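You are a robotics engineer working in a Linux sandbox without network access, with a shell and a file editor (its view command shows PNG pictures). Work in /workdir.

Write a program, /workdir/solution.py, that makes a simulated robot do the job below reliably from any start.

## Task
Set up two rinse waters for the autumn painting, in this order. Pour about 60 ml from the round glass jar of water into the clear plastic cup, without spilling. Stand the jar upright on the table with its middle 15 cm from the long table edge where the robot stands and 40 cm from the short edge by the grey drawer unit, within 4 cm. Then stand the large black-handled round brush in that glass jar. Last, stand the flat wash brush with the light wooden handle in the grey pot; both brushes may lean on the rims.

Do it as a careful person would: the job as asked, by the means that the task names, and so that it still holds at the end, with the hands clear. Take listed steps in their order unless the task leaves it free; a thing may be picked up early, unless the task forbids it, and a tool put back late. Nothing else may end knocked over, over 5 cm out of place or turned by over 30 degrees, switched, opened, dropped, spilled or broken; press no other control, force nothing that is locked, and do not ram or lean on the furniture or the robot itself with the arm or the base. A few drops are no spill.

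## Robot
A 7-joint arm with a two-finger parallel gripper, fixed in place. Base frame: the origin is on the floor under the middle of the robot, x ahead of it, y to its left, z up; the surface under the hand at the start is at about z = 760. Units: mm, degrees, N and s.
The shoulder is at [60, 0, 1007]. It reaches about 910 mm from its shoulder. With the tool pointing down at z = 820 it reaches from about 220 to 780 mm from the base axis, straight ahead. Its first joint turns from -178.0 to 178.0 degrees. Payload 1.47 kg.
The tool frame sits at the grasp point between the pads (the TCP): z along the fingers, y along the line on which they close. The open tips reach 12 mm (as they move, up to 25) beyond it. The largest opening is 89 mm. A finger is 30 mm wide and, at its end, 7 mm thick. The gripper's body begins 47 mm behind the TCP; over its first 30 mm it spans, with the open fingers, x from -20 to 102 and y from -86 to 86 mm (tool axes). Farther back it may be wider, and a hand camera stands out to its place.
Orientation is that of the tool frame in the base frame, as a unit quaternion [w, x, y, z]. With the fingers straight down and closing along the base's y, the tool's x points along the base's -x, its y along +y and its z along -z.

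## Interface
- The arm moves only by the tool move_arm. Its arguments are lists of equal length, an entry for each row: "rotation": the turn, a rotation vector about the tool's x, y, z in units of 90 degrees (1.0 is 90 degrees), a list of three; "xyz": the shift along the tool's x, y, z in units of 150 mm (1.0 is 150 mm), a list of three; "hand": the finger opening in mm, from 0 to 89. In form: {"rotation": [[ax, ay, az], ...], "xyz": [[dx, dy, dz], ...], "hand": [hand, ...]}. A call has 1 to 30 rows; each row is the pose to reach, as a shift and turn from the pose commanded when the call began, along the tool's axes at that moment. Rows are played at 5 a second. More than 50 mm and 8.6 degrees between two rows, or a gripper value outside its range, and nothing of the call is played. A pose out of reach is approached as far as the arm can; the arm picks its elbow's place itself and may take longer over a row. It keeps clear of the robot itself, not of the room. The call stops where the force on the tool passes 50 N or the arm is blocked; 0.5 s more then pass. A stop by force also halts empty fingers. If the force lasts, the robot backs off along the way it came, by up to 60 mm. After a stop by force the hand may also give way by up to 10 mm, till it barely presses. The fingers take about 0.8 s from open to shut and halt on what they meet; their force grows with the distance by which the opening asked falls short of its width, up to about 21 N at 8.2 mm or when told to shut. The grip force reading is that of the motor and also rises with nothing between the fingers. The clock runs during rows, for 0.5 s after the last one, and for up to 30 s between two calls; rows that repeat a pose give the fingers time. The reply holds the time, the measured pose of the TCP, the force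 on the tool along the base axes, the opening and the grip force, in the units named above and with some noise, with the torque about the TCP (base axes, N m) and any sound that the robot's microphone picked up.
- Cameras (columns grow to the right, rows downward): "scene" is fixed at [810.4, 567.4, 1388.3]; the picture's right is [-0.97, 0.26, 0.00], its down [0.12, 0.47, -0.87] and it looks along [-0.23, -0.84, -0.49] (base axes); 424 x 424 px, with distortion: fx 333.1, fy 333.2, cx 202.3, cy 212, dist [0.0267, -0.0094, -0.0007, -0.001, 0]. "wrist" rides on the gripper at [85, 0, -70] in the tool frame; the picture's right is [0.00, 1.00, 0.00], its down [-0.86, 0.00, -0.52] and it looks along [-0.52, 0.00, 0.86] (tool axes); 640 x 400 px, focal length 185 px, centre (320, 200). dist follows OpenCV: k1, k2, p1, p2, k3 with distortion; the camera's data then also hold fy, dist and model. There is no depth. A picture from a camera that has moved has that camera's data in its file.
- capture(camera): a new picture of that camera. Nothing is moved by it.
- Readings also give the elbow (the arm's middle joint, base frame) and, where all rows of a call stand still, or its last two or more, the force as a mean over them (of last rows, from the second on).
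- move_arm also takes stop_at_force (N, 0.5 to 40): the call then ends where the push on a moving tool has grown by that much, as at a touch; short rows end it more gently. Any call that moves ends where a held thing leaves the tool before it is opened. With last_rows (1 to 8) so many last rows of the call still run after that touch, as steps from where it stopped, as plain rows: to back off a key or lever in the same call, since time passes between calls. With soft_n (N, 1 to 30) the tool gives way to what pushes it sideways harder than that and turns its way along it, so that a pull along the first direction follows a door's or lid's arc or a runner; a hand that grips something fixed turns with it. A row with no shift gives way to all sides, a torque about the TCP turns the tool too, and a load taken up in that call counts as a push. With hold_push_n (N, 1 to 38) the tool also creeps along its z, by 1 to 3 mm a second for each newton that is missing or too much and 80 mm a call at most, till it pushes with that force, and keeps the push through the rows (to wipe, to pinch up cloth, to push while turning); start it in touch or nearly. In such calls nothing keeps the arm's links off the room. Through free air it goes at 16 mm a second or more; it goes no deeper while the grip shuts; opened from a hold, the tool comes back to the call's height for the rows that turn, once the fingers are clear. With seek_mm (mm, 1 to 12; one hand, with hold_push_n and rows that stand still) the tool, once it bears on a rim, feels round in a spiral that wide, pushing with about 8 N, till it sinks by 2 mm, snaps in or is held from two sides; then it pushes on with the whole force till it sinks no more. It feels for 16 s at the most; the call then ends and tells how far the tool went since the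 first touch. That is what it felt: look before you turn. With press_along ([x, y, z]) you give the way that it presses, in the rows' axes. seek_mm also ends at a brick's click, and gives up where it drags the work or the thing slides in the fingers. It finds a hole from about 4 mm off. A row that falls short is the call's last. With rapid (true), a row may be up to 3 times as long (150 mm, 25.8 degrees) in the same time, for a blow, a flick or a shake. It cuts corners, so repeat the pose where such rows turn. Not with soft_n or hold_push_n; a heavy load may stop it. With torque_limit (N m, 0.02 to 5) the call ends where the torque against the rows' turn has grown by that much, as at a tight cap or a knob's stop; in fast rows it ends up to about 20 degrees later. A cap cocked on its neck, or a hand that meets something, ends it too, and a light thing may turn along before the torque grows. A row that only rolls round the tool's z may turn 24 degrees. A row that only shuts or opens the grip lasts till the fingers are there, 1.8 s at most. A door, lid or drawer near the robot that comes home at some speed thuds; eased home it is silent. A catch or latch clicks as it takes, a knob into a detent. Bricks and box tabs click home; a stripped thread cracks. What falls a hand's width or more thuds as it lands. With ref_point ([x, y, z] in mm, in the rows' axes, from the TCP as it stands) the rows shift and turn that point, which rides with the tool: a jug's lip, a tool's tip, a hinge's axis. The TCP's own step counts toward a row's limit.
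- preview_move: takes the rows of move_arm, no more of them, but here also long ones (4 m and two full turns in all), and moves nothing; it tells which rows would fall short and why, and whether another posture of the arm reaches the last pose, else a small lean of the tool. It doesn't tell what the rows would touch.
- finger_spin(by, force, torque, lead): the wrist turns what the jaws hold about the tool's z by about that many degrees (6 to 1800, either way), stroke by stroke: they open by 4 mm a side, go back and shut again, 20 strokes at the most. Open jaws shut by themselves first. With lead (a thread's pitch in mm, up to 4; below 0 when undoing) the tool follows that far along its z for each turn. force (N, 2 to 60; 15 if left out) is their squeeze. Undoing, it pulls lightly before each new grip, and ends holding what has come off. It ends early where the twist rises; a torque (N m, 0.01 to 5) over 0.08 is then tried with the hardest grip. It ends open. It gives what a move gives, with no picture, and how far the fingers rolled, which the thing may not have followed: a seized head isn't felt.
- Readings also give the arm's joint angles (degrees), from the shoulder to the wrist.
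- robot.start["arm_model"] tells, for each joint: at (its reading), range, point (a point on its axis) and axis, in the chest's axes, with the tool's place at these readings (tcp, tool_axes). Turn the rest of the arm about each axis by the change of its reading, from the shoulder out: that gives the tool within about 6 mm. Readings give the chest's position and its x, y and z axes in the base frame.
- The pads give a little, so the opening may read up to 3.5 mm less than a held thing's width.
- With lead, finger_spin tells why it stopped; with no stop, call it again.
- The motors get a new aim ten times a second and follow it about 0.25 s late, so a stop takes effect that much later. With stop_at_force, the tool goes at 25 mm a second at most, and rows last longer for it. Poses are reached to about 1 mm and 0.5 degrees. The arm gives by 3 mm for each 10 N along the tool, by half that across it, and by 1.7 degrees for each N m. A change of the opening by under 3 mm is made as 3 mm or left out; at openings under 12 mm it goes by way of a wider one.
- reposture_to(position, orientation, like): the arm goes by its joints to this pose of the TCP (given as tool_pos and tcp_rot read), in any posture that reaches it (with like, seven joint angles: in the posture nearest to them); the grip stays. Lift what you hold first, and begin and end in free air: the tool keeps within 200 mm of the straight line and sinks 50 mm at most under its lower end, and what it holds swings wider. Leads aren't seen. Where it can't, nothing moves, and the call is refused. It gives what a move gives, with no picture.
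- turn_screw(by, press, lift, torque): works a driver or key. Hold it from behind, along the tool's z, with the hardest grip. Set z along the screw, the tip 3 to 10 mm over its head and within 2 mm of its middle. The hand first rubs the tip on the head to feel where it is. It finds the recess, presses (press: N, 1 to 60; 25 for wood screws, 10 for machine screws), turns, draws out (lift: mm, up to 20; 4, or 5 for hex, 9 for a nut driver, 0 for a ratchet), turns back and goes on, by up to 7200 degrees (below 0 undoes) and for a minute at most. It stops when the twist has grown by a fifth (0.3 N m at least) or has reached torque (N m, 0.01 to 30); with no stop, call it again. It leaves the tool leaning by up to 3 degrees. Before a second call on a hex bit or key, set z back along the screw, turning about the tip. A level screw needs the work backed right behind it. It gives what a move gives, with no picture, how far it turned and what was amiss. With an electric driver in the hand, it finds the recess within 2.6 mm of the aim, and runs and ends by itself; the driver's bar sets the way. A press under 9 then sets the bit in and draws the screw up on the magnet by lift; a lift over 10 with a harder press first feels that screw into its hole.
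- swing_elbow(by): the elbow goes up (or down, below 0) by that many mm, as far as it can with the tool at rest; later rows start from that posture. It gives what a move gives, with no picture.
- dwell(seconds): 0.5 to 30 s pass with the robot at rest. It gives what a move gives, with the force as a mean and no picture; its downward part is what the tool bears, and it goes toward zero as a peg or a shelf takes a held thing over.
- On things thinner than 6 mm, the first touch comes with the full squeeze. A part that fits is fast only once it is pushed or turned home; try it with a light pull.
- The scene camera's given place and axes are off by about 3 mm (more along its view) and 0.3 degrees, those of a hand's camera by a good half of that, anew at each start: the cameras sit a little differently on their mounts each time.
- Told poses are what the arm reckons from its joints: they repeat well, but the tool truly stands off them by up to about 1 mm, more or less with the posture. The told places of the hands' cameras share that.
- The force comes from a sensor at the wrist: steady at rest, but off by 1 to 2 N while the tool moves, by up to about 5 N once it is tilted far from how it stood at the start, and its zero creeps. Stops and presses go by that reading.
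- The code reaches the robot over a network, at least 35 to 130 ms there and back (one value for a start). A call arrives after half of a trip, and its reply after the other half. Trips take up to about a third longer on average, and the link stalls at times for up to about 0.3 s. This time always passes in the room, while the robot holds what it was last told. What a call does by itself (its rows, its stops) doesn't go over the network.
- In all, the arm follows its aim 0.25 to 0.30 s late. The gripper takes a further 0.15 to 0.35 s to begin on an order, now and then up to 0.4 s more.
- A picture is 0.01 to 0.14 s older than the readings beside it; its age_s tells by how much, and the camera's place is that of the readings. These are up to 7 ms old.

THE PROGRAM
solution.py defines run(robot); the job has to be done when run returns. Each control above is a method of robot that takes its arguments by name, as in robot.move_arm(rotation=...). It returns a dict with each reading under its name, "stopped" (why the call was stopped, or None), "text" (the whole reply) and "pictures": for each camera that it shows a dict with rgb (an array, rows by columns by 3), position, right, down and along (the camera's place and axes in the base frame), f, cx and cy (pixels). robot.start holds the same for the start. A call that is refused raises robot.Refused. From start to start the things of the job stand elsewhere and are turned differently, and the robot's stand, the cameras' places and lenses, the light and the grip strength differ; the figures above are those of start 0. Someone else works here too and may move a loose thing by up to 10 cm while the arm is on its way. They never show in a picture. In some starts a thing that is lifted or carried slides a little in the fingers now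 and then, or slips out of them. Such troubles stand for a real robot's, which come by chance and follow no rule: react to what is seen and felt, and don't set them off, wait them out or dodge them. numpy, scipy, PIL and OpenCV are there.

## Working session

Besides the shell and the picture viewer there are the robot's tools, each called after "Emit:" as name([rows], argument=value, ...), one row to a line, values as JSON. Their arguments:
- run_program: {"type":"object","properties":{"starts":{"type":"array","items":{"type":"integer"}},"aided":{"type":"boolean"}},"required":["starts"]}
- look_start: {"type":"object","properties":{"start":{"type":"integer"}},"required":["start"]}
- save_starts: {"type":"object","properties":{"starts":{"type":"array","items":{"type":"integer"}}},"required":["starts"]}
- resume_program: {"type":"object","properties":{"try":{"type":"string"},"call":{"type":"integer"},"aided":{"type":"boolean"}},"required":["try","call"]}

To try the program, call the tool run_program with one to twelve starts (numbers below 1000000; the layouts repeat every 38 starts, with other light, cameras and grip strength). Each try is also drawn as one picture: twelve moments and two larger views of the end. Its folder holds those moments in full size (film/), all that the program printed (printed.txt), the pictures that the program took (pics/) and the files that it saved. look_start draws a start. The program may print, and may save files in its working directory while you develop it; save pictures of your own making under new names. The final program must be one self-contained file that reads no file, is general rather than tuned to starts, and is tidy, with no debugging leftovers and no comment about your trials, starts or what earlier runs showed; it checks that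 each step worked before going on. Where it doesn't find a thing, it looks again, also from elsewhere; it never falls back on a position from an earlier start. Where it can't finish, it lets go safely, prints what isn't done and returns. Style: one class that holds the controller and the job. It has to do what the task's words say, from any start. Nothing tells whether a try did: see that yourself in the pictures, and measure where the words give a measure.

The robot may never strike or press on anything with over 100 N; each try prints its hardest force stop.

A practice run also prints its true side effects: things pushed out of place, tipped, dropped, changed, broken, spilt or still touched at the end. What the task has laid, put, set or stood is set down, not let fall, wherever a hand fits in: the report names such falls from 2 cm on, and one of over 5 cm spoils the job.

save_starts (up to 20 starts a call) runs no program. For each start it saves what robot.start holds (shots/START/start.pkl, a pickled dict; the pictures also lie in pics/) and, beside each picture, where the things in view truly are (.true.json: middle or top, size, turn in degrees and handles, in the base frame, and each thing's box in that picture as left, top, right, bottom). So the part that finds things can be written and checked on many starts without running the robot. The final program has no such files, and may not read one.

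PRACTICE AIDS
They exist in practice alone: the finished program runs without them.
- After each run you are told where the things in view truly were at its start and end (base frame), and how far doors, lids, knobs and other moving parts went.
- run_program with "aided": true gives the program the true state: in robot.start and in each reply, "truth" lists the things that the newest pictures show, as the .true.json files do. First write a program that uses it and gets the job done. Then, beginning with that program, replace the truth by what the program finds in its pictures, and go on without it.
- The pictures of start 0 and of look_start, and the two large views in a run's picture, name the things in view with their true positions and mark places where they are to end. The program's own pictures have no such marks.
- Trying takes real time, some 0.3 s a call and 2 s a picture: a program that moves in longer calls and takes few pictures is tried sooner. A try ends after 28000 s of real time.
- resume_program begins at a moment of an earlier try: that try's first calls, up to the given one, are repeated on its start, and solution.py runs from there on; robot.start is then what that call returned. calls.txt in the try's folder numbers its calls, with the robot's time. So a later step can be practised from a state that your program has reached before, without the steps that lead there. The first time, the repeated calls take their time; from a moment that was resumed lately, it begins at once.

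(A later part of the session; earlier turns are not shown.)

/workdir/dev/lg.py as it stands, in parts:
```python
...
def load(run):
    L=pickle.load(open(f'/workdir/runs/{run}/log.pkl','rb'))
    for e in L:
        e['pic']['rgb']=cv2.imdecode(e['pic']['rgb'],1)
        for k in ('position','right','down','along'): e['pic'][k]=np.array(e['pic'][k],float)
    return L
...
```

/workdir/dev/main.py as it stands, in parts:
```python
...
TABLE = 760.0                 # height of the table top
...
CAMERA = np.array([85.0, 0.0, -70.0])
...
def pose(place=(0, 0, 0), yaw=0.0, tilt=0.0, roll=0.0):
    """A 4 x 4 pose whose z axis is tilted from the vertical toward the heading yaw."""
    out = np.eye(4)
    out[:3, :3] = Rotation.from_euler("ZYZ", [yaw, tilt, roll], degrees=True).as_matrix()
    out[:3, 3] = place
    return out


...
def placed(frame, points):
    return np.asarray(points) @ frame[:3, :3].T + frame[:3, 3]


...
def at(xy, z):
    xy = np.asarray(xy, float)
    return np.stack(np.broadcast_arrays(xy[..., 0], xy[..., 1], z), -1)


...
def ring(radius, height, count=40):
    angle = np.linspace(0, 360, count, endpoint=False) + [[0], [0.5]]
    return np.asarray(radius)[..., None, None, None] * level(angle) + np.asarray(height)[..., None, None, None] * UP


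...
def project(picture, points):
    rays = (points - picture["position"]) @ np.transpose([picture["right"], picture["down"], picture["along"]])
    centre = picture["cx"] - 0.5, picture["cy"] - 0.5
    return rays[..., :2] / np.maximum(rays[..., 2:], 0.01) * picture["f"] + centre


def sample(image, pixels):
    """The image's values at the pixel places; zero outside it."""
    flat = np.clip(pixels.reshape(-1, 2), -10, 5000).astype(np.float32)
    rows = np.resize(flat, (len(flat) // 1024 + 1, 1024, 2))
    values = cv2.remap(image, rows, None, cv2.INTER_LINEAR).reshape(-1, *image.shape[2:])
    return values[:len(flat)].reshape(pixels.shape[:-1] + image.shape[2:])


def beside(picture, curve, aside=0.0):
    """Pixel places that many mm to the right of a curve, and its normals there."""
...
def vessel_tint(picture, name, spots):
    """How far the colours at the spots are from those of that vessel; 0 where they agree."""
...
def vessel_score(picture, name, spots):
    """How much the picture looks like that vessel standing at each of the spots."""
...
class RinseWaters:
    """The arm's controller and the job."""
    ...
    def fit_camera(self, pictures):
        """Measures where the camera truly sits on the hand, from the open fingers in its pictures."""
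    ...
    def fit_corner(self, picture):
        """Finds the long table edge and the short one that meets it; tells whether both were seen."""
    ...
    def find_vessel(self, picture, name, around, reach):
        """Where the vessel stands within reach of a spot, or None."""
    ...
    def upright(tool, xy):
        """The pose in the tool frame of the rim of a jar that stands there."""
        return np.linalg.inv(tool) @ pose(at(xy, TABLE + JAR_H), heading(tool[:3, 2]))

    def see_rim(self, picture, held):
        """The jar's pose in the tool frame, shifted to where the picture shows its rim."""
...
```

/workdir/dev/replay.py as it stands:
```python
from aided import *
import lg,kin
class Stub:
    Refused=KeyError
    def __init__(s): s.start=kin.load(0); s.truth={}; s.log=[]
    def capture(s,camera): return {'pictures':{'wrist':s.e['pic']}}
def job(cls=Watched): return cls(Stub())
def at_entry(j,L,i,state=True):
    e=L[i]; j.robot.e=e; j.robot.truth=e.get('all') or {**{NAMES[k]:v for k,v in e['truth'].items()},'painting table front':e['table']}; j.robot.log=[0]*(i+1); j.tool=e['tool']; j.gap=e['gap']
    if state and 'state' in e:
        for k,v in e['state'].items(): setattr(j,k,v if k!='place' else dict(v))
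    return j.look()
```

Emit:
run_program(starts=[7641,7756,7874,7992,8108,8224,8339,8454,8569,8684])

```text
start 7641: the program ran to its end; ended at 217 s after 112 calls; force stops 0; side effects: none; picture: runs/020_start7641/film.png
truly, at the start (base frame, mm): glass water jar middle [757.0, -146.0, 808.0], turned 5.0 degrees; clear plastic cup middle [297.0, 130.0, 808.0], turned 9.0 degrees; painting table front top [325.0, 230.0, 760.0], turned -90.0 degrees; large round brush middle [517.0, 75.0, 766.0], turned 82.0 degrees; flat wash brush middle [580.0, -500.0, 766.0], turned 86.0 degrees; grey brush pot middle [237.0, -423.0, 820.0], turned 3.0 degrees; colour swatch panel middle [520.0, -290.0, 762.0], turned -93.0 degrees
truly, at the end (base frame, mm): glass water jar middle [340.0, -259.0, 808.0], turned -79.0 degrees; clear plastic cup middle [297.0, 130.0, 808.0], turned 9.0 degrees; large round brush middle [319.0, -282.0, 865.0], turned 45.0 degrees; flat wash brush middle [217.0, -428.0, 854.0], turned -165.0 degrees; grey brush pot middle [237.0, -423.0, 820.0], turned 3.0 degrees
truly, parts that move: water spray bottle trigger turns from 0 (shut) to 20 (open) degrees: -0 at the start, -0 to -0 on the way, -0 at the end; easel frame turns from 33 (shut) to 60 (open) degrees: 33.2 at the start, 33.2 to 33.2 on the way, 33.2 at the end; easel top clamp slides from 0 (shut) to 85 (open) mm: -0 at the start, -0 to -0 on the way, -0 at the end; easel prop turns from 0 (shut) to -30 (open) degrees: 0.2 at the start, 0.2 to 0.2 on the way, 0.2 at the end; dial turns from 0 (shut) to 355 (open) degrees: 0 at the start, 0 to 0 on the way, 0 at the end
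Done, with about 62 ml in the cup.

start 7756: the program ran to its end; ended at 264 s after 127 calls; force stops 0; side effects: none; picture: runs/020_start7756/film.png
truly, at the start (base frame, mm): glass water jar middle [742.0, -187.0, 808.0], turned -79.0 degrees; clear plastic cup middle [263.0, -94.0, 808.0], turned 163.0 degrees; painting table front top [325.0, 180.0, 760.0], turned -90.0 degrees; large round brush middle [517.0, 25.0, 766.0], turned 82.0 degrees; flat wash brush middle [580.0, -550.0, 766.0], turned 86.0 degrees; grey brush pot middle [392.0, -618.0, 820.0], turned 138.0 degrees
truly, at the end (base frame, mm): glass water jar middle [342.0, -312.0, 808.0], turned 179.0 degrees; clear plastic cup middle [263.0, -94.0, 808.0], turned 163.0 degrees; painting table front top [325.0, 180.0, 760.0], turned -90.0 degrees; large round brush middle [314.0, -327.0, 866.0], turned 31.0 degrees; flat wash brush middle [412.0, -617.0, 854.0], turned -1.0 degrees; grey brush pot middle [392.0, -618.0, 820.0], turned 138.0 degrees; rigger brush middle [490.0, -550.0, 763.0], turned 88.0 degrees; fine round brush middle [535.0, -550.0, 763.0], turned 93.0 degrees; water spray bottle trigger middle [709.0, -601.0, 940.0], turned to -0.0 degrees (shut 0.0, open 20.0)
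truly, parts that move: water spray bottle trigger turns from 0 (shut) to 20 (open) degrees: -0 at the start, -0 to -0 on the way, -0 at the end; easel frame turns from 33 (shut) to 60 (open) degrees: 33.2 at the start, 33.2 to 33.2 on the way, 33.2 at the end; easel top clamp slides from 0 (shut) to 85 (open) mm: -0 at the start, -0 to -0 on the way, -0 at the end; easel prop turns from 0 (shut) to -30 (open) degrees: 0.2 at the start, 0.2 to 0.2 on the way, 0.2 at the end; dial turns from 0 (shut) to 355 (open) degrees: 0 at the start, 0 to 0 on the way, 0 at the end
Setback: the jar left the fingers
Done, with about 61 ml in the cup.

start 7874: the program ran to its end; ended at 255 s after 154 calls; force stops 0; side effects: none; picture: runs/020_start7874/film.png
truly, at the start (base frame, mm): glass water jar middle [893.0, -27.0, 808.0], turned -162.0 degrees; clear plastic cup middle [414.0, 295.0, 808.0], turned -34.0 degrees; painting table front top [325.0, 380.0, 760.0], turned -90.0 degrees; large round brush middle [517.0, 225.0, 766.0], turned 82.0 degrees; flat wash brush middle [580.0, -350.0, 766.0], turned 86.0 degrees; grey brush pot middle [317.0, -384.0, 820.0], turned 169.0 degrees; colour swatch panel middle [520.0, -140.0, 762.0], turned -93.0 degrees
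truly, at the end (base frame, mm): glass water jar middle [334.0, -111.0, 808.0], turned 56.0 degrees; clear plastic cup middle [414.0, 295.0, 808.0], turned -34.0 degrees; painting table front top [325.0, 380.0, 760.0], turned -90.0 degrees; large round brush middle [318.0, -138.0, 865.0], turned 58.0 degrees; flat wash brush middle [334.0, -374.0, 854.0], turned 29.0 degrees; grey brush pot middle [317.0, -384.0, 820.0], turned 169.0 degrees; rigger brush middle [490.0, -350.0, 763.0], turned 88.0 degrees
truly, parts that move: easel frame turns from 33 (shut) to 60 (open) degrees: 33.2 at the start, 33.2 to 33.2 on the way, 33.2 at the end; easel top clamp slides from 0 (shut) to 85 (open) mm: -0 at the start, -0 to -0 on the way, -0 at the end; water spray bottle trigger turns from 0 (shut) to 20 (open) degrees: -0 at the start, -0 to -0 on the way, -0 at the end; dial turns from 0 (shut) to 355 (open) degrees: 0 at the start, 0 to 0 on the way, 0 at the end
Setback: the jar slid too far in the fingers
Setback: the round brush left the fingers
Done, with about 63 ml in the cup.

start 7992: the program ran to its end; ended at 204 s after 104 calls; force stops 0; side effects: none; picture: runs/020_start7992/film.png
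truly, at the start (base frame, mm): glass water jar middle [779.0, -261.0, 808.0], turned -57.0 degrees; clear plastic cup middle [244.0, -142.0, 808.0], turned -15.0 degrees; painting table front top [325.0, 130.0, 760.0], turned -90.0 degrees; large round brush middle [517.0, -25.0, 766.0], turned 82.0 degrees; flat wash brush middle [580.0, -600.0, 766.0], turned 86.0 degrees; grey brush pot middle [241.0, -529.0, 820.0], turned -160.0 degrees
truly, at the end (base frame, mm): glass water jar middle [341.0, -366.0, 808.0], turned -37.0 degrees; clear plastic cup middle [244.0, -142.0, 808.0], turned -15.0 degrees; painting table front top [325.0, 130.0, 760.0], turned -90.0 degrees; large round brush middle [318.0, -387.0, 865.0], turned 45.0 degrees; flat wash brush middle [261.0, -525.0, 854.0], turned 16.0 degrees; grey brush pot middle [241.0, -529.0, 820.0], turned -160.0 degrees
truly, parts that move: water spray bottle trigger turns from 0 (shut) to 20 (open) degrees: -0 at the start, -0 to -0 on the way, -0 at the end; easel frame turns from 33 (shut) to 60 (open) degrees: 33.2 at the start, 33.2 to 33.2 on the way, 33.2 at the end; easel top clamp slides from 0 (shut) to 85 (open) mm: -0 at the start, -0 to -0 on the way, -0 at the end; dial turns from 0 (shut) to 355 (open) degrees: 0 at the start, 0 to 0 on the way, 0 at the end
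Done, with about 61 ml in the cup.

start 8108: the program ran to its end; ended at 281 s after 140 calls; force stops 0; side effects: none; picture: runs/020_start8108/film.png
truly, at the start (base frame, mm): glass water jar middle [929.0, -89.0, 808.0], turned 60.0 degrees; clear plastic cup middle [366.0, 65.0, 808.0], turned 59.0 degrees; painting table front top [325.0, 180.0, 760.0], turned -90.0 degrees; large round brush middle [517.0, 25.0, 766.0], turned 82.0 degrees; flat wash brush middle [566.0, -575.0, 766.0], turned 89.0 degrees; grey brush pot middle [338.0, -551.0, 820.0], turned -77.0 degrees; colour swatch panel middle [520.0, -340.0, 762.0], turned -93.0 degrees
truly, at the end (base frame, mm): glass water jar middle [340.0, -306.0, 808.0], turned 108.0 degrees; clear plastic cup middle [366.0, 65.0, 808.0], turned 59.0 degrees; painting table front top [325.0, 180.0, 760.0], turned -90.0 degrees; large round brush middle [317.0, -328.0, 866.0], turned 46.0 degrees; flat wash brush middle [358.0, -552.0, 854.0], turned 1.0 degrees; grey brush pot middle [338.0, -551.0, 820.0], turned -77.0 degrees; rigger brush middle [490.0, -550.0, 763.0], turned 88.0 degrees; fine round brush middle [535.0, -550.0, 763.0], turned 93.0 degrees
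truly, parts that move: easel top clamp slides from 0 (shut) to 85 (open) mm: -0 at the start, -0 to -0 on the way, -0 at the end; easel frame turns from 33 (shut) to 60 (open) degrees: 33.2 at the start, 33.2 to 33.2 on the way, 33.2 at the end; easel prop turns from 0 (shut) to -30 (open) degrees: 0.2 at the start, 0.2 to 0.2 on the way, 0.2 at the end; water spray bottle trigger turns from 0 (shut) to 20 (open) degrees: -0 at the start, -0 to -0 on the way, -0 at the end; dial turns from 0 (shut) to 355 (open) degrees: 0 at the start, 0 to 0 on the way, 0 at the end
Setback: the jar is not held well
Setback: the jar is not held well
Done, with about 60 ml in the cup.

start 8224: the program ran to its end; ended at 213 s after 108 calls; force stops 0; side effects: none; picture: runs/020_start8224/film.png
truly, at the start (base frame, mm): glass water jar middle [930.0, 24.0, 808.0], turned 40.0 degrees; clear plastic cup middle [354.0, 230.0, 808.0], turned 61.0 degrees; painting table front top [325.0, 380.0, 760.0], turned -90.0 degrees; large round brush middle [517.0, 225.0, 766.0], turned 82.0 degrees; flat wash brush middle [599.0, -374.0, 766.0], turned -78.0 degrees; grey brush pot middle [253.0, -310.0, 820.0], turned 122.0 degrees
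truly, at the end (base frame, mm): glass water jar middle [340.0, -112.0, 808.0], turned 149.0 degrees; clear plastic cup middle [354.0, 230.0, 808.0], turned 61.0 degrees; painting table front top [325.0, 380.0, 760.0], turned -90.0 degrees; large round brush middle [318.0, -135.0, 865.0], turned 47.0 degrees; flat wash brush middle [232.0, -317.0, 854.0], turned -163.0 degrees; grey brush pot middle [251.0, -311.0, 820.0], turned 121.0 degrees
truly, parts that move: water spray bottle trigger turns from 0 (shut) to 20 (open) degrees: -0 at the start, -0 to -0 on the way, -0 at the end; easel frame turns from 33 (shut) to 60 (open) degrees: 33.2 at the start, 33.2 to 33.2 on the way, 33.2 at the end; dial turns from 0 (shut) to 355 (open) degrees: 0 at the start, 0 to 0 on the way, 0 at the end
Done, with about 59 ml in the cup.

start 8339: the program ran to its end; ended at 217 s after 107 calls; force stops 0; side effects: none; picture: runs/020_start8339/film.png
truly, at the start (base frame, mm): glass water jar middle [949.0, -8.0, 808.0], turned -118.0 degrees; clear plastic cup middle [397.0, 128.0, 808.0], turned 129.0 degrees; painting table front top [325.0, 480.0, 760.0], turned -90.0 degrees; large round brush middle [517.0, 325.0, 766.0], turned 82.0 degrees; flat wash brush middle [442.0, -309.0, 766.0], turned -90.0 degrees; grey brush pot middle [356.0, -257.0, 820.0], turned 107.0 degrees; rigger brush middle [490.0, -250.0, 763.0], turned 88.0 degrees; colour swatch panel middle [520.0, -40.0, 762.0], turned -93.0 degrees; fine round brush middle [535.0, -250.0, 763.0], turned 93.0 degrees; water spray bottle trigger middle [709.0, -301.0, 940.0], turned to -0.0 degrees (shut 0.0, open 20.0)
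truly, at the end (base frame, mm): glass water jar middle [338.0, -8.0, 808.0], turned 42.0 degrees; clear plastic cup middle [397.0, 128.0, 808.0], turned 129.0 degrees; painting table front top [325.0, 480.0, 760.0], turned -90.0 degrees; large round brush middle [324.0, -36.0, 865.0], turned 61.0 degrees; flat wash brush middle [340.0, -272.0, 854.0], turned -134.0 degrees; grey brush pot middle [354.0, -258.0, 820.0], turned 107.0 degrees; rigger brush middle [490.0, -250.0, 763.0], turned 88.0 degrees; fine round brush middle [535.0, -250.0, 763.0], turned 93.0 degrees
truly, parts that move: water spray bottle trigger turns from 0 (shut) to 20 (open) degrees: -0 at the start, -0 to -0 on the way, -0 at the end; dial turns from 0 (shut) to 355 (open) degrees: 0 at the start, 0 to 0 on the way, 0 at the end; easel frame turns from 33 (shut) to 60 (open) degrees: 33.2 at the start, 33.2 to 33.2 on the way, 33.2 at the end; easel top clamp slides from 0 (shut) to 85 (open) mm: -0 at the start, -0 to -0 on the way, -0 at the end
Done, with about 59 ml in the cup.

start 8454: the program ran to its end; ended at 272 s after 139 calls; force stops 0; side effects: none; picture: runs/020_start8454/film.png
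truly, at the start (base frame, mm): glass water jar middle [937.0, 50.0, 808.0], turned 138.0 degrees; clear plastic cup middle [348.0, 177.0, 808.0], turned 134.0 degrees; painting table front top [325.0, 380.0, 760.0], turned -90.0 degrees; large round brush middle [517.0, 225.0, 766.0], turned 82.0 degrees; flat wash brush middle [607.0, -328.0, 766.0], turned -84.0 degrees; grey brush pot middle [278.0, -299.0, 820.0], turned 155.0 degrees; rigger brush middle [490.0, -350.0, 763.0], turned 88.0 degrees; fine round brush middle [535.0, -350.0, 763.0], turned 93.0 degrees; water spray bottle trigger middle [709.0, -401.0, 940.0], turned to -0.0 degrees (shut 0.0, open 20.0)
truly, at the end (base frame, mm): glass water jar middle [339.0, -109.0, 808.0], turned -114.0 degrees; clear plastic cup middle [348.0, 177.0, 808.0], turned 134.0 degrees; painting table front top [325.0, 380.0, 760.0], turned -90.0 degrees; large round brush middle [325.0, -137.0, 865.0], turned 62.0 degrees; flat wash brush middle [255.0, -295.0, 857.0], turned -1.0 degrees; grey brush pot middle [278.0, -299.0, 820.0], turned 155.0 degrees
truly, parts that move: water spray bottle trigger turns from 0 (shut) to 20 (open) degrees: -0 at the start, -0 to -0 on the way, -0 at the end; easel frame turns from 33 (shut) to 60 (open) degrees: 33.2 at the start, 33.2 to 33.2 on the way, 33.2 at the end; easel top clamp slides from 0 (shut) to 85 (open) mm: -0 at the start, -0 to -0 on the way, -0 at the end; dial turns from 0 (shut) to 355 (open) degrees: 0 at the start, 0 to 0 on the way, 0 at the end
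Setback: the round brush is not where it was
Setback: the flat brush is not in the fingers
Done, with about 64 ml in the cup.

start 8569: the program ran to its end; ended at 379 s after 172 calls; force stops 0; side effects: none; picture: runs/020_start8569/film.png
truly, at the start (base frame, mm): glass water jar middle [750.0, -14.0, 808.0], turned 14.0 degrees; clear plastic cup middle [277.0, 79.0, 808.0], turned -95.0 degrees; painting table front top [325.0, 380.0, 760.0], turned -90.0 degrees; large round brush middle [517.0, 225.0, 766.0], turned 82.0 degrees; flat wash brush middle [603.0, -409.0, 766.0], turned -102.0 degrees; grey brush pot middle [286.0, -311.0, 820.0], turned -149.0 degrees; rigger brush middle [490.0, -350.0, 763.0], turned 88.0 degrees; fine round brush middle [535.0, -350.0, 763.0], turned 93.0 degrees; water spray bottle trigger middle [709.0, -401.0, 940.0], turned to -0.0 degrees (shut 0.0, open 20.0); colour swatch panel middle [520.0, -140.0, 762.0], turned -93.0 degrees
truly, at the end (base frame, mm): glass water jar middle [338.0, -110.0, 808.0], turned -105.0 degrees; clear plastic cup middle [277.0, 79.0, 808.0], turned -95.0 degrees; painting table front top [325.0, 380.0, 760.0], turned -90.0 degrees; large round brush middle [316.0, -133.0, 865.0], turned 46.0 degrees; flat wash brush middle [266.0, -324.0, 854.0], turned -150.0 degrees; grey brush pot middle [283.0, -313.0, 820.0], turned -149.0 degrees
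truly, parts that move: water spray bottle trigger turns from 0 (shut) to 20 (open) degrees: -0 at the start, -0 to -0 on the way, -0 at the end; easel frame turns from 33 (shut) to 60 (open) degrees: 33.2 at the start, 33.2 to 33.2 on the way, 33.2 at the end; easel top clamp slides from 0 (shut) to 85 (open) mm: -0 at the start, -0 to -0 on the way, -0 at the end; dial turns from 0 (shut) to 355 (open) degrees: 0 at the start, 0 to 0 on the way, 0 at the end; easel prop turns from 0 (shut) to -30 (open) degrees: 0.2 at the start, 0.2 to 0.2 on the way, 0.2 at the end
Setback: the jar slid too far in the fingers
Setback: the jar was not found
Done, with about 64 ml in the cup.

start 8684: the program ran to its end; ended at 203 s after 107 calls; force stops 0; side effects: none; picture: runs/020_start8684/film.png
truly, at the start (base frame, mm): glass water jar middle [930.0, -58.0, 808.0], turned 40.0 degrees; clear plastic cup middle [336.0, -30.0, 808.0], turned 14.0 degrees; painting table front top [325.0, 280.0, 760.0], turned -90.0 degrees; large round brush middle [517.0, 125.0, 766.0], turned 82.0 degrees; flat wash brush middle [595.0, -445.0, 766.0], turned 103.0 degrees; grey brush pot middle [257.0, -430.0, 820.0], turned 59.0 degrees; colour swatch panel middle [520.0, -240.0, 762.0], turned -93.0 degrees
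truly, at the end (base frame, mm): glass water jar middle [341.0, -211.0, 808.0], turned 131.0 degrees; clear plastic cup middle [336.0, -30.0, 808.0], turned 14.0 degrees; painting table front top [325.0, 280.0, 760.0], turned -90.0 degrees; large round brush middle [319.0, -234.0, 866.0], turned 45.0 degrees; flat wash brush middle [237.0, -433.0, 854.0], turned -167.0 degrees; grey brush pot middle [257.0, -430.0, 820.0], turned 59.0 degrees
truly, parts that move: water spray bottle trigger turns from 0 (shut) to 20 (open) degrees: -0 at the start, -0 to -0 on the way, -0 at the end; easel frame turns from 33 (shut) to 60 (open) degrees: 33.2 at the start, 33.2 to 33.2 on the way, 33.2 at the end; easel top clamp slides from 0 (shut) to 85 (open) mm: -0 at the start, -0 to -0 on the way, -0 at the end; dial turns from 0 (shut) to 355 (open) degrees: 0 at the start, 0 to 0 on the way, 0 at the end
Done, with about 60 ml in the cup.
```

```bash
cd /workdir/runs && ls 020_start8108/pics | head -50; sed -n 1,60p 020_start8108/calls.txt | cut -c1-200; cat 020_start8108/pics/$(ls 020_start8108/pics | grep json | sed -n 8p)
```

```text
000_scene.json
000_scene.png
000_wrist.json
000_wrist.png
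001_wrist.json
001_wrist.png
004_wrist.json
004_wrist.png
007_wrist.json
007_wrist.png
009_wrist.json
009_wrist.png
012_wrist.json
012_wrist.png
016_wrist.json
016_wrist.png
018_wrist.json
018_wrist.png
021_wrist.json
021_wrist.png
028_wrist.json
028_wrist.png
034_wrist.json
034_wrist.png
038_wrist.json
038_wrist.png
040_wrist.json
040_wrist.png
043_wrist.json
043_wrist.png
050_wrist.json
050_wrist.png
056_wrist.json
056_wrist.png
060_wrist.json
060_wrist.png
062_wrist.json
062_wrist.png
064_wrist.json
064_wrist.png
071_wrist.json
071_wrist.png
076_wrist.json
076_wrist.png
079_wrist.json
079_wrist.png
081_wrist.json
081_wrist.png
086_wrist.json
086_wrist.png
1 0.1 s capture
2 5.2 s reposture_to
3 5.3 s capture
4 11.6 s reposture_to
5 11.7 s capture
6 15.5 s move_arm
7 15.6 s capture
8 21.0 s move_arm
9 21.0 s capture
10 48.8 s move_arm
11 51.0 s move_arm
12 51.1 s capture
13 53.2 s move_arm
14 53.3 s capture
15 55.1 s move_arm
16 55.1 s capture
17 56.1 s move_arm
18 58.0 s move_arm
19 59.4 s move_arm
20 60.6 s move_arm
21 62.4 s move_arm
22 62.4 s capture
23 63.9 s move_arm
24 65.4 s move_arm
25 67.5 s move_arm
26 69.8 s move_arm
27 69.9 s capture
28 97.6 s move_arm
29 99.2 s move_arm
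30 99.2 s capture
31 101.3 s move_arm
32 101.4 s capture
33 103.0 s move_arm
34 103.1 s capture
35 104.1 s move_arm
36 105.8 s move_arm
37 107.0 s move_arm
38 108.3 s move_arm
39 110.0 s move_arm
40 110.1 s capture
41 111.5 s move_arm
42 112.9 s move_arm
43 114.8 s move_arm
44 117.7 s move_arm
45 117.8 s capture
46 123.3 s move_arm
47 125.5 s move_arm
48 125.5 s capture
49 126.8 s move_arm
50 126.9 s capture
51 128.6 s move_arm
52 128.7 s capture
53 130.3 s move_arm
54 132.1 s move_arm
55 133.3 s move_arm
56 134.5 s move_arm
57 136.5 s move_arm
58 136.6 s capture
59 138.4 s move_arm
60 141.4 s move_arm
{"position": [798.3, -71.6, 1019.6], "right": [-0.0987, -0.9952, 0.0016], "down": [-0.853, 0.0837, -0.515], "along": [0.5125, -0.0522, -0.8572], "f": 185.4, "cx": 320.0, "cy": 200.0, "age_s": 0.028}
```

View /workdir/runs/020_start8569/film.png

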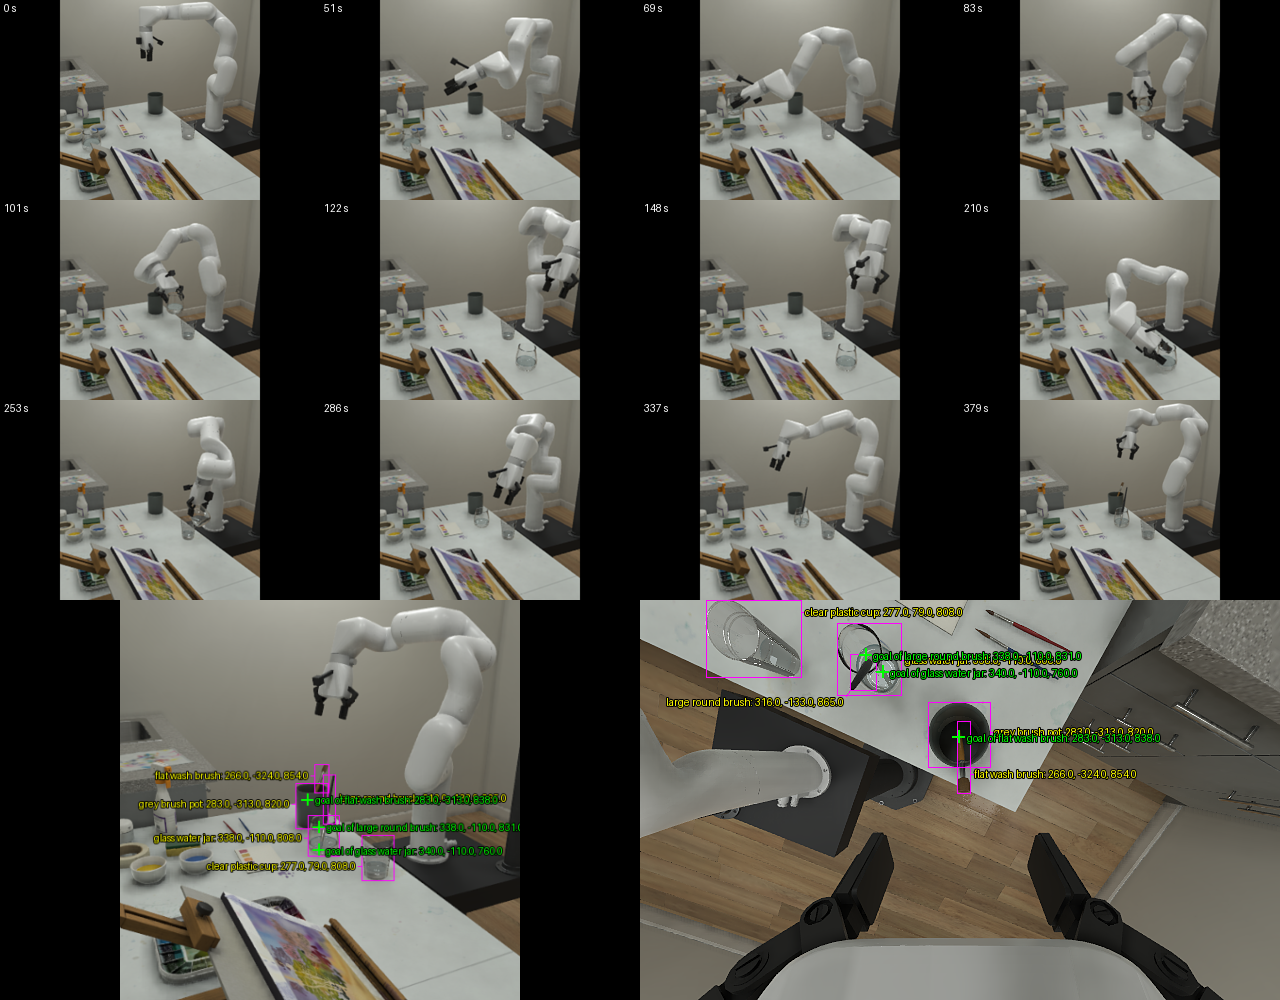

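```bash
cd /workdir/runs && grep capture 020_start8569/calls.txt | tr '\n' ';'; echo; ls 020_start8569/pics | grep wrist.png | tr '\n' ' '; cat > /workdir/dev/mont.py <<'E'
import sys,glob,cv2,numpy as np
run,cols,sc=sys.argv[1],int(sys.argv[2]),float(sys.argv[3])
F=sorted(glob.glob(f'/workdir/runs/{run}/pics/*_wrist.png'))[1:]
ims=[]
for i in map(int,sys.argv[4:]):
    im=cv2.resize(cv2.imread(F[i]),None,fx=sc,fy=sc,interpolation=cv2.INTER_CUBIC if sc>1 else cv2.INTER_AREA)
    cv2.putText(im,'#%d'%i,(5,20),0,.6,(0,0,255),2); ims.append(im)
while len(ims)%cols: ims.append(0*ims[0])
cv2.imwrite('/workdir/m.png',np.vstack([np.hstack(ims[k:k+cols]) for k in range(0,len(ims),cols)]))
E
cd ../dev; python3 mont.py 020_start8569 2 1 12 13 14 15 18 19
```

```text
1 0.1 s capture;3 5.9 s capture;5 8.9 s capture;7 12.5 s capture;9 17.3 s capture;12 52.2 s capture;14 53.9 s capture;16 55.7 s capture;22 63.4 s capture;27 77.2 s capture;29 81.3 s capture;31 83.4 s capture;35 91.1 s capture;37 95.3 s capture;39 97.2 s capture;43 107.2 s capture;51 122.1 s capture;53 126.9 s capture;55 130.6 s capture;57 134.5 s capture;59 140.0 s capture;61 144.1 s capture;63 147.7 s capture;65 153.0 s capture;67 157.1 s capture;69 160.6 s capture;71 164.6 s capture;74 200.1 s capture;76 202.1 s capture;78 204.0 s capture;84 211.6 s capture;90 231.9 s capture;92 236.1 s capture;94 240.2 s capture;96 244.2 s capture;98 246.4 s capture;102 254.3 s capture;107 269.4 s capture;113 279.3 s capture;116 285.8 s capture;121 295.9 s capture;123 297.9 s capture;131 311.6 s capture;133 314.3 s capture;135 317.1 s capture;137 319.8 s capture;144 331.4 s capture;146 334.8 s capture;151 344.3 s capture;153 347.2 s capture;161 362.2 s capture;163 365.1 s capture;165 368.2 s capture;172 379.0 s capture;
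000_wrist.png 001_wrist.png 004_wrist.png 006_wrist.png 009_wrist.png 011_wrist.png 015_wrist.png 017_wrist.png 019_wrist.png 027_wrist.png 034_wrist.png 036_wrist.png 039_wrist.png 044_wrist.png 047_wrist.png 049_wrist.png 055_wrist.png 065_wrist.png 067_wrist.png 070_wrist.png 072_wrist.png 075_wrist.png 077_wrist.png 080_wrist.png 082_wrist.png 085_wrist.png 087_wrist.png 089_wrist.png 093_wrist.png 095_wrist.png 097_wrist.png 104_wrist.png 111_wrist.png 113_wrist.png 116_wrist.png 118_wrist.png 120_wrist.png 125_wrist.png 131_wrist.png 137_wrist.png 141_wrist.png 146_wrist.png 148_wrist.png 157_wrist.png 159_wrist.png 161_wrist.png 164_wrist.png 171_wrist.png 173_wrist.png 179_wrist.png 181_wrist.png 190_wrist.png 192_wrist.png 194_wrist.png 202_wrist.png 
```

View /workdir/m.png

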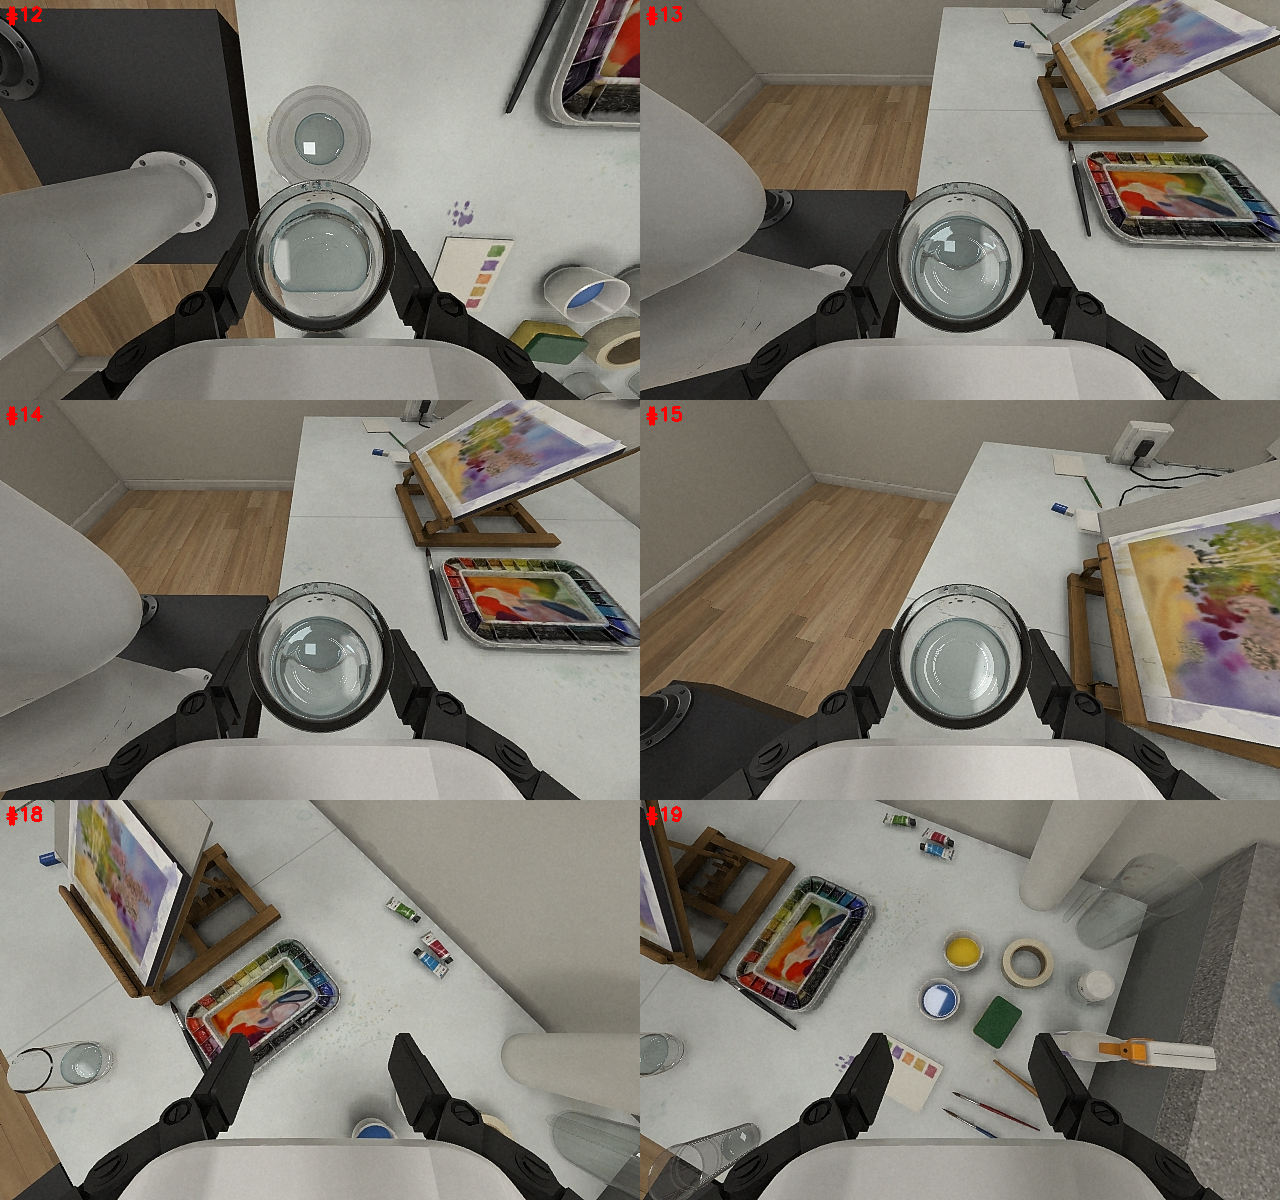

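```bash
cd /workdir/dev; python3 mont.py 020_start8569 2 1 16 22 26 20; cat > rp.py <<'E'
"""replay of an unaided run from its saved pictures"""
from replay import *
import glob,json,cv2
def pics(run):
    out=[]
    for f in sorted(glob.glob(f'/workdir/runs/{run}/pics/*_wrist.png'))[1:]:
        d=json.load(open(f[:-4]+'.json')); d={k:np.array(v) if isinstance(v,list) else v for k,v in d.items()}
        d['rgb']=cv2.imread(f)[:,:,::-1].copy()
        A=np.array([d['right'],d['down'],d['along']]).T; B=np.array([[0,1,0],[-.857,0,-.515],[-.515,0,.857]]).T
        T=np.eye(4); T[:3,:3]=Rotation.from_matrix(A@B.T).as_matrix(); T[:3,3]=d['position']-T[:3,:3]@CAMERA
        out.append(dict(pic=d,tool=T,gap=88.8,truth={},table=None))
    return out
def setup(run,cls=Watched):
    L=pics(run); j=job(cls); P=[at_entry(j,L,i) for i in range(4)]
    j.fit_camera(P); j.fit_corner(P[1]); return j,L
E
cat > t20.py <<'E'
from rp import *
j,L=setup('020_start8569'); print(j.corner[:2,3])
for i in (16,22,26):
    p=at_entry(j,L,i); 
    c=p['position']+p['along']*(800-p['position'][2])/p['along'][2]; print(i,p['position'],c)
    for r in (330,60): 
        print(j.find_vessel(p,'jar',np.array([300,290.]),r))
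E
python3 t20.py
```

```text
cam [ 2.2 -0.5 -2.5] 0.57; [ 178.6 -507.8]
16 [ 275.7  326.1 1177.5] [222.5 325.3 800. ]
jar #16 None 0.19; None
[339.3 330.5]
22 [ 281.9  299.  1178.2] [232.3 275.7 800. ]
jar #22 None 0.21; None
[339.4 330. ]
26 [ 458.    21.3 1177.7] [408.1  -2.8 800. ]
jar #26 -1 0.59; [340.  330.2]
[340.  330.1]
```

View /workdir/m.png

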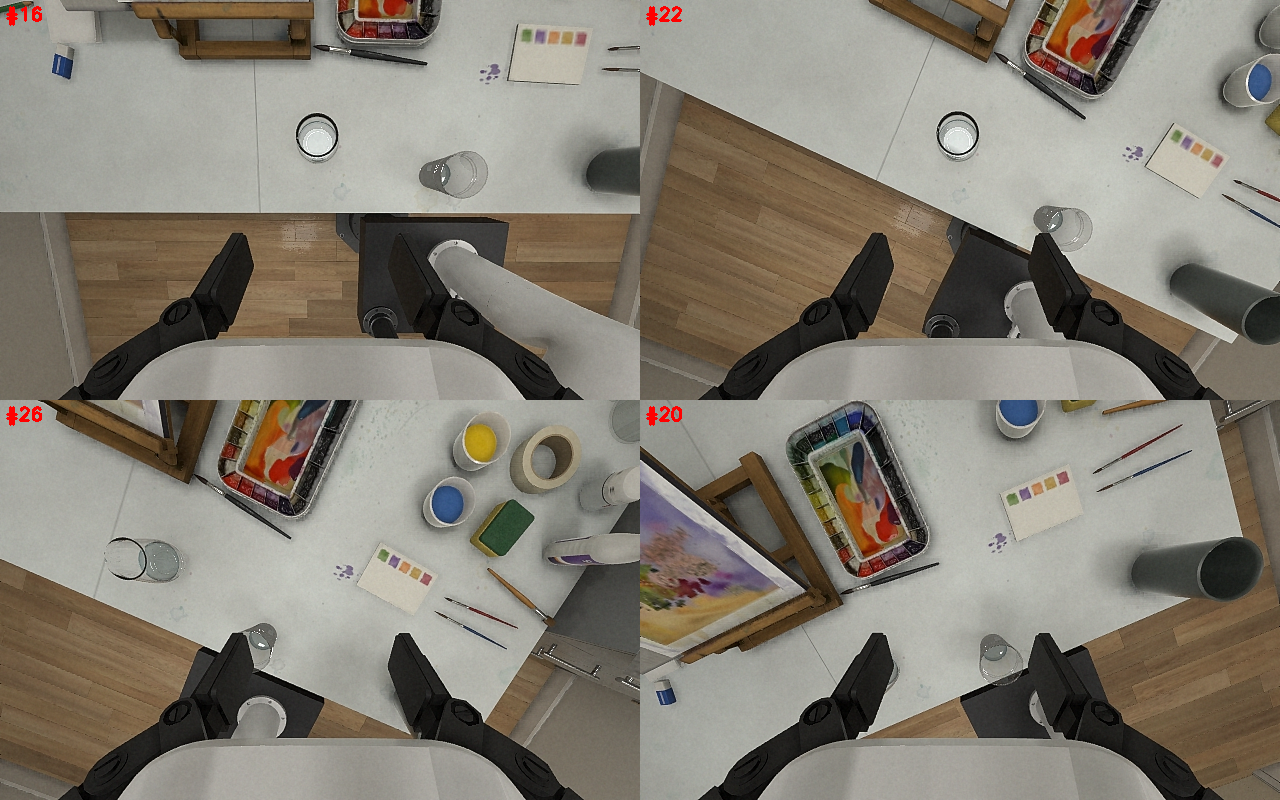

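```bash
cd /workdir/dev; cat > t20.py <<'E'
from rp import *
j,L=setup('020_start8569'); print(j.corner[:2,3])
for i in (16,22,26):
    p=at_entry(j,L,i); s=np.array([[339.5,330.3]])
    print(i,vessel_tint(p,'jar',s).round(2).tolist(),vessel_score(p,'jar',s).round(2).tolist(),p['white'],np.exp(p['white'])-15)
    px=project(p,at(s,TABLE)[:,None]+ring(24,22,11)[0]); print((sample(p['colour'],px)-p['white']).mean(-1).round(2).tolist())
j,L=setup('020_start8108'); print(j.corner[:2,3])
for i,name in ((4,0),(5,0),(6,0),(7,0),(8,1),(9,0),(10,0),(11,0),(12,0),(13,1),(14,0),(15,0),(16,0),(17,0),(18,1)):
    L[i]['gap']=85 if name else 88.8
    p=at_entry(j,L,i)
    if not name: xy=j.find_vessel(p,'jar',np.array([925,-88.]),25); print(i,xy,'%.2f'%FITS[-1],j.tool[:3,3])
    else:
        e=j.upright(j.tool,xy); h=j.see_rim(p,e); print(i,'RIM',FITS[-1],j.tool[:3,3],'pitch',np.degrees(np.arcsin(-j.tool[2,2])),h is not None and (j.tool@h)[:3,3])
E
python3 t20.py; python3 mont.py 020_start8108 2 1 7 8 13 18
```

```text
cam [ 2.2 -0.5 -2.5] 0.57; [ 178.6 -507.8]
16 [0.23000000417232513] [0.53] [5.3 5.3 5.2] [180.5 181.6 173.1]
[[0.1599999964237213, 0.18000000715255737, 0.18000000715255737, 0.2199999988079071, 0.23000000417232513, 0.0, -0.05999999865889549, 0.20999999344348907, 0.18000000715255737, 0.1899999976158142, 0.17000000178813934]]
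22 [0.23000000417232513] [0.52] [5.3 5.3 5.3] [185.2 186.1 177.8]
[[0.18000000715255737, 0.18000000715255737, 0.18000000715255737, 0.17000000178813934, 0.14000000059604645, -0.019999999552965164, -0.3199999928474426, -0.029999999329447746, 0.20999999344348907, 0.23000000417232513, 0.18000000715255737]]
26 [0.0] [0.59] [5.3 5.3 5.2] [178.9 180.  171.9]
[[-0.3499999940395355, -0.3199999928474426, -0.30000001192092896, -0.2800000011920929, -0.15000000596046448, -0.25999999046325684, -0.3400000035762787, -0.30000001192092896, -0.3100000023841858, -0.30000001192092896, -0.3100000023841858]]
cam [-1.  -0.1  1. ] 0.70; [ 192.  -705.9]
4 [930.9 -86.2] 0.60 [ 635.9 -143.4 1062.5]
5 [930.4 -87.5] 0.55 [820.1 -73.9 911.7]
6 [930.  -87.9] 0.54 [874.8 -82.4 870.1]
7 [930.9 -87.8] 0.42 [925.5 -86.8 840.6]
8 RIM 0.5170684678642246 [926.  -86.7 818.1] pitch 28.358025559075934 [931.8 -87.9 842. ]
9 [930.4 -85.9] 0.63 [ 714.6  -87.  1062.2]
10 [930.2 -86.1] 0.57 [823.1 -58.7 910.2]
11 [930.1 -86.6] 0.56 [877.3 -70.8 873.4]
12 [930.6 -86.5] 0.45 [925.5 -86.3 839.1]
13 RIM 0.5231519360589867 [926.4 -85.2 818.6] pitch 28.417530228215078 [932.7 -87.2 841.7]
14 [930.8 -86. ] 0.61 [ 735.9 -178.9 1061.3]
15 [931.  -86.9] 0.57 [ 822.1 -109.8  911.4]
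16 [930.7 -87. ] 0.56 [876.6 -98.2 871.4]
jar #17 -1 0.42; 17 [931.6 -87.6] 0.42 [926.7 -88.7 840. ]
18 RIM 0.5384495335424972 [926.3 -88.5 818.4] pitch 28.080763667311167 [931.  -87.7 858. ]
```

View /workdir/m.png

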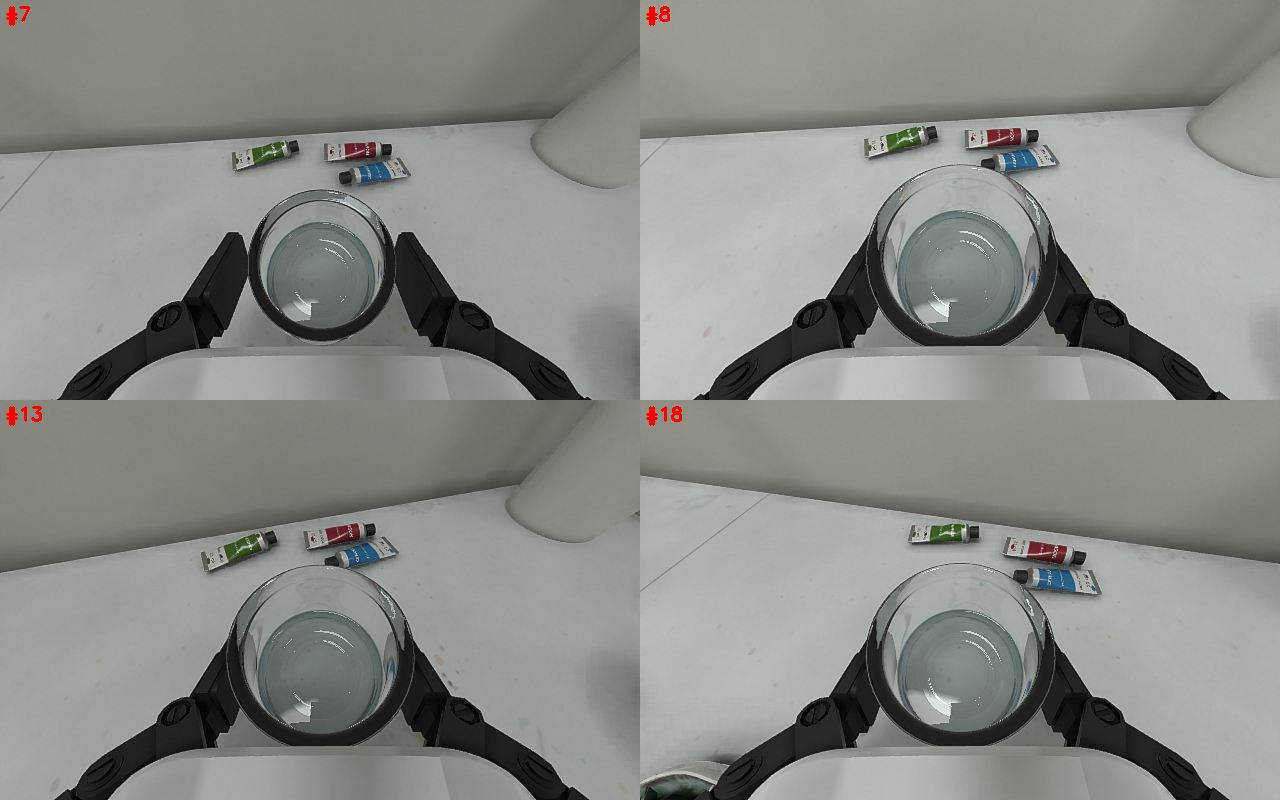

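```bash
cd /workdir/dev; cat > t21.py <<'E'
from rp import *
import os
def data():
    if os.path.exists('/tmp/jar2.pkl'): return pickle.load(open('/tmp/jar2.pkl','rb'))
    D=[]
    for d in sorted(glob.glob('/workdir/runs/01[2-9]_*')):
        if not os.path.exists(d+'/log.pkl') or '015_' in d: continue
        run=os.path.basename(d); L=lg.load(run); g0=None
        for i,e in enumerate(L):
            st=e.get('state') or {}; tags=[t for t in e['tag'][1:3]]
            if 'jar' not in e['truth']: continue
            t=e['truth']['jar']; c=np.array(t['centre'],float)
            if e['tag'][1]=='take_jar' and e['hand']==0:
                g0=e; H0=RinseWaters.upright(e['tool'],c[:2]); D.append(dict(e,run=run,i=i,gap0=e['gap'],H=H0,H0=H0,kind='take'))
            elif st.get('load')=='jar':
                best=None
                for a in np.arange(-12,12.1,.25):
                    J=e['tool']@H0@pose(tilt=a); k=abs(np.degrees(np.arccos(min(J[2,2],1)))-t['tilt'])+abs(a)*.05
                    if best is None or k<best[0]: best=k,J
                J=best[1]; J[:3,3]=c+48*J[:3,2]
                D.append(dict(e,run=run,i=i,gap0=g0['gap'],H=np.linalg.inv(e['tool'])@J,H0=H0,kind='held'))
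    j,L=setup('020_start8108')
    for i in (8,13,18):
        H0=j.upright(L[i]['tool'],np.array([930.8,-87.3]))
        D.append(dict(L[i],gap=86,gap0=86,run='8108',i=i,H=H0,H0=H0,kind='take',state=dict(camera=j.camera,corner=j.corner,load=None,place={})))
    for e in D: e.pop('all',None); e['table']=None
    pickle.dump(D,open('/tmp/jar2.pkl','wb')); return D
if __name__=='__main__':
    D=data(); print(len(D)); j=job(Watched); ims=[]
    sel=[e for e in D if e['run']=='8108'][:1]+[e for e in D if e['kind']=='held'][5::16]
    for e in sel[:12]:
        p=at_entry(j,[e],0); k=3; im=cv2.resize(p['rgb'][:,:,::-1].copy(),None,fx=k,fy=k,interpolation=cv2.INTER_CUBIC)
        h=j.see_rim(p,e['H'])
        for H,col in ((e['H'],(0,255,0)),(h,(0,0,255))):
          for a in (1.95,-2.4):
            if H is None: continue
            for q in beside(p,placed(j.tool@H,ring(33.7,-1.4,36)),a)[0]*k+1: cv2.circle(im,tuple(q.round().astype(int)),2,col,-1)
        ims.append(im[155*k:355*k,220*k:420*k])
    cv2.imwrite('/workdir/m.png',cv2.resize(np.vstack([np.hstack(ims[k:k+4]) for k in (0,4,8)]),None,fx=.64,fy=.64,interpolation=cv2.INTER_AREA))
E
python3 t21.py
```

```text
cam [-1.  -0.1  1. ] 0.70; 233
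```

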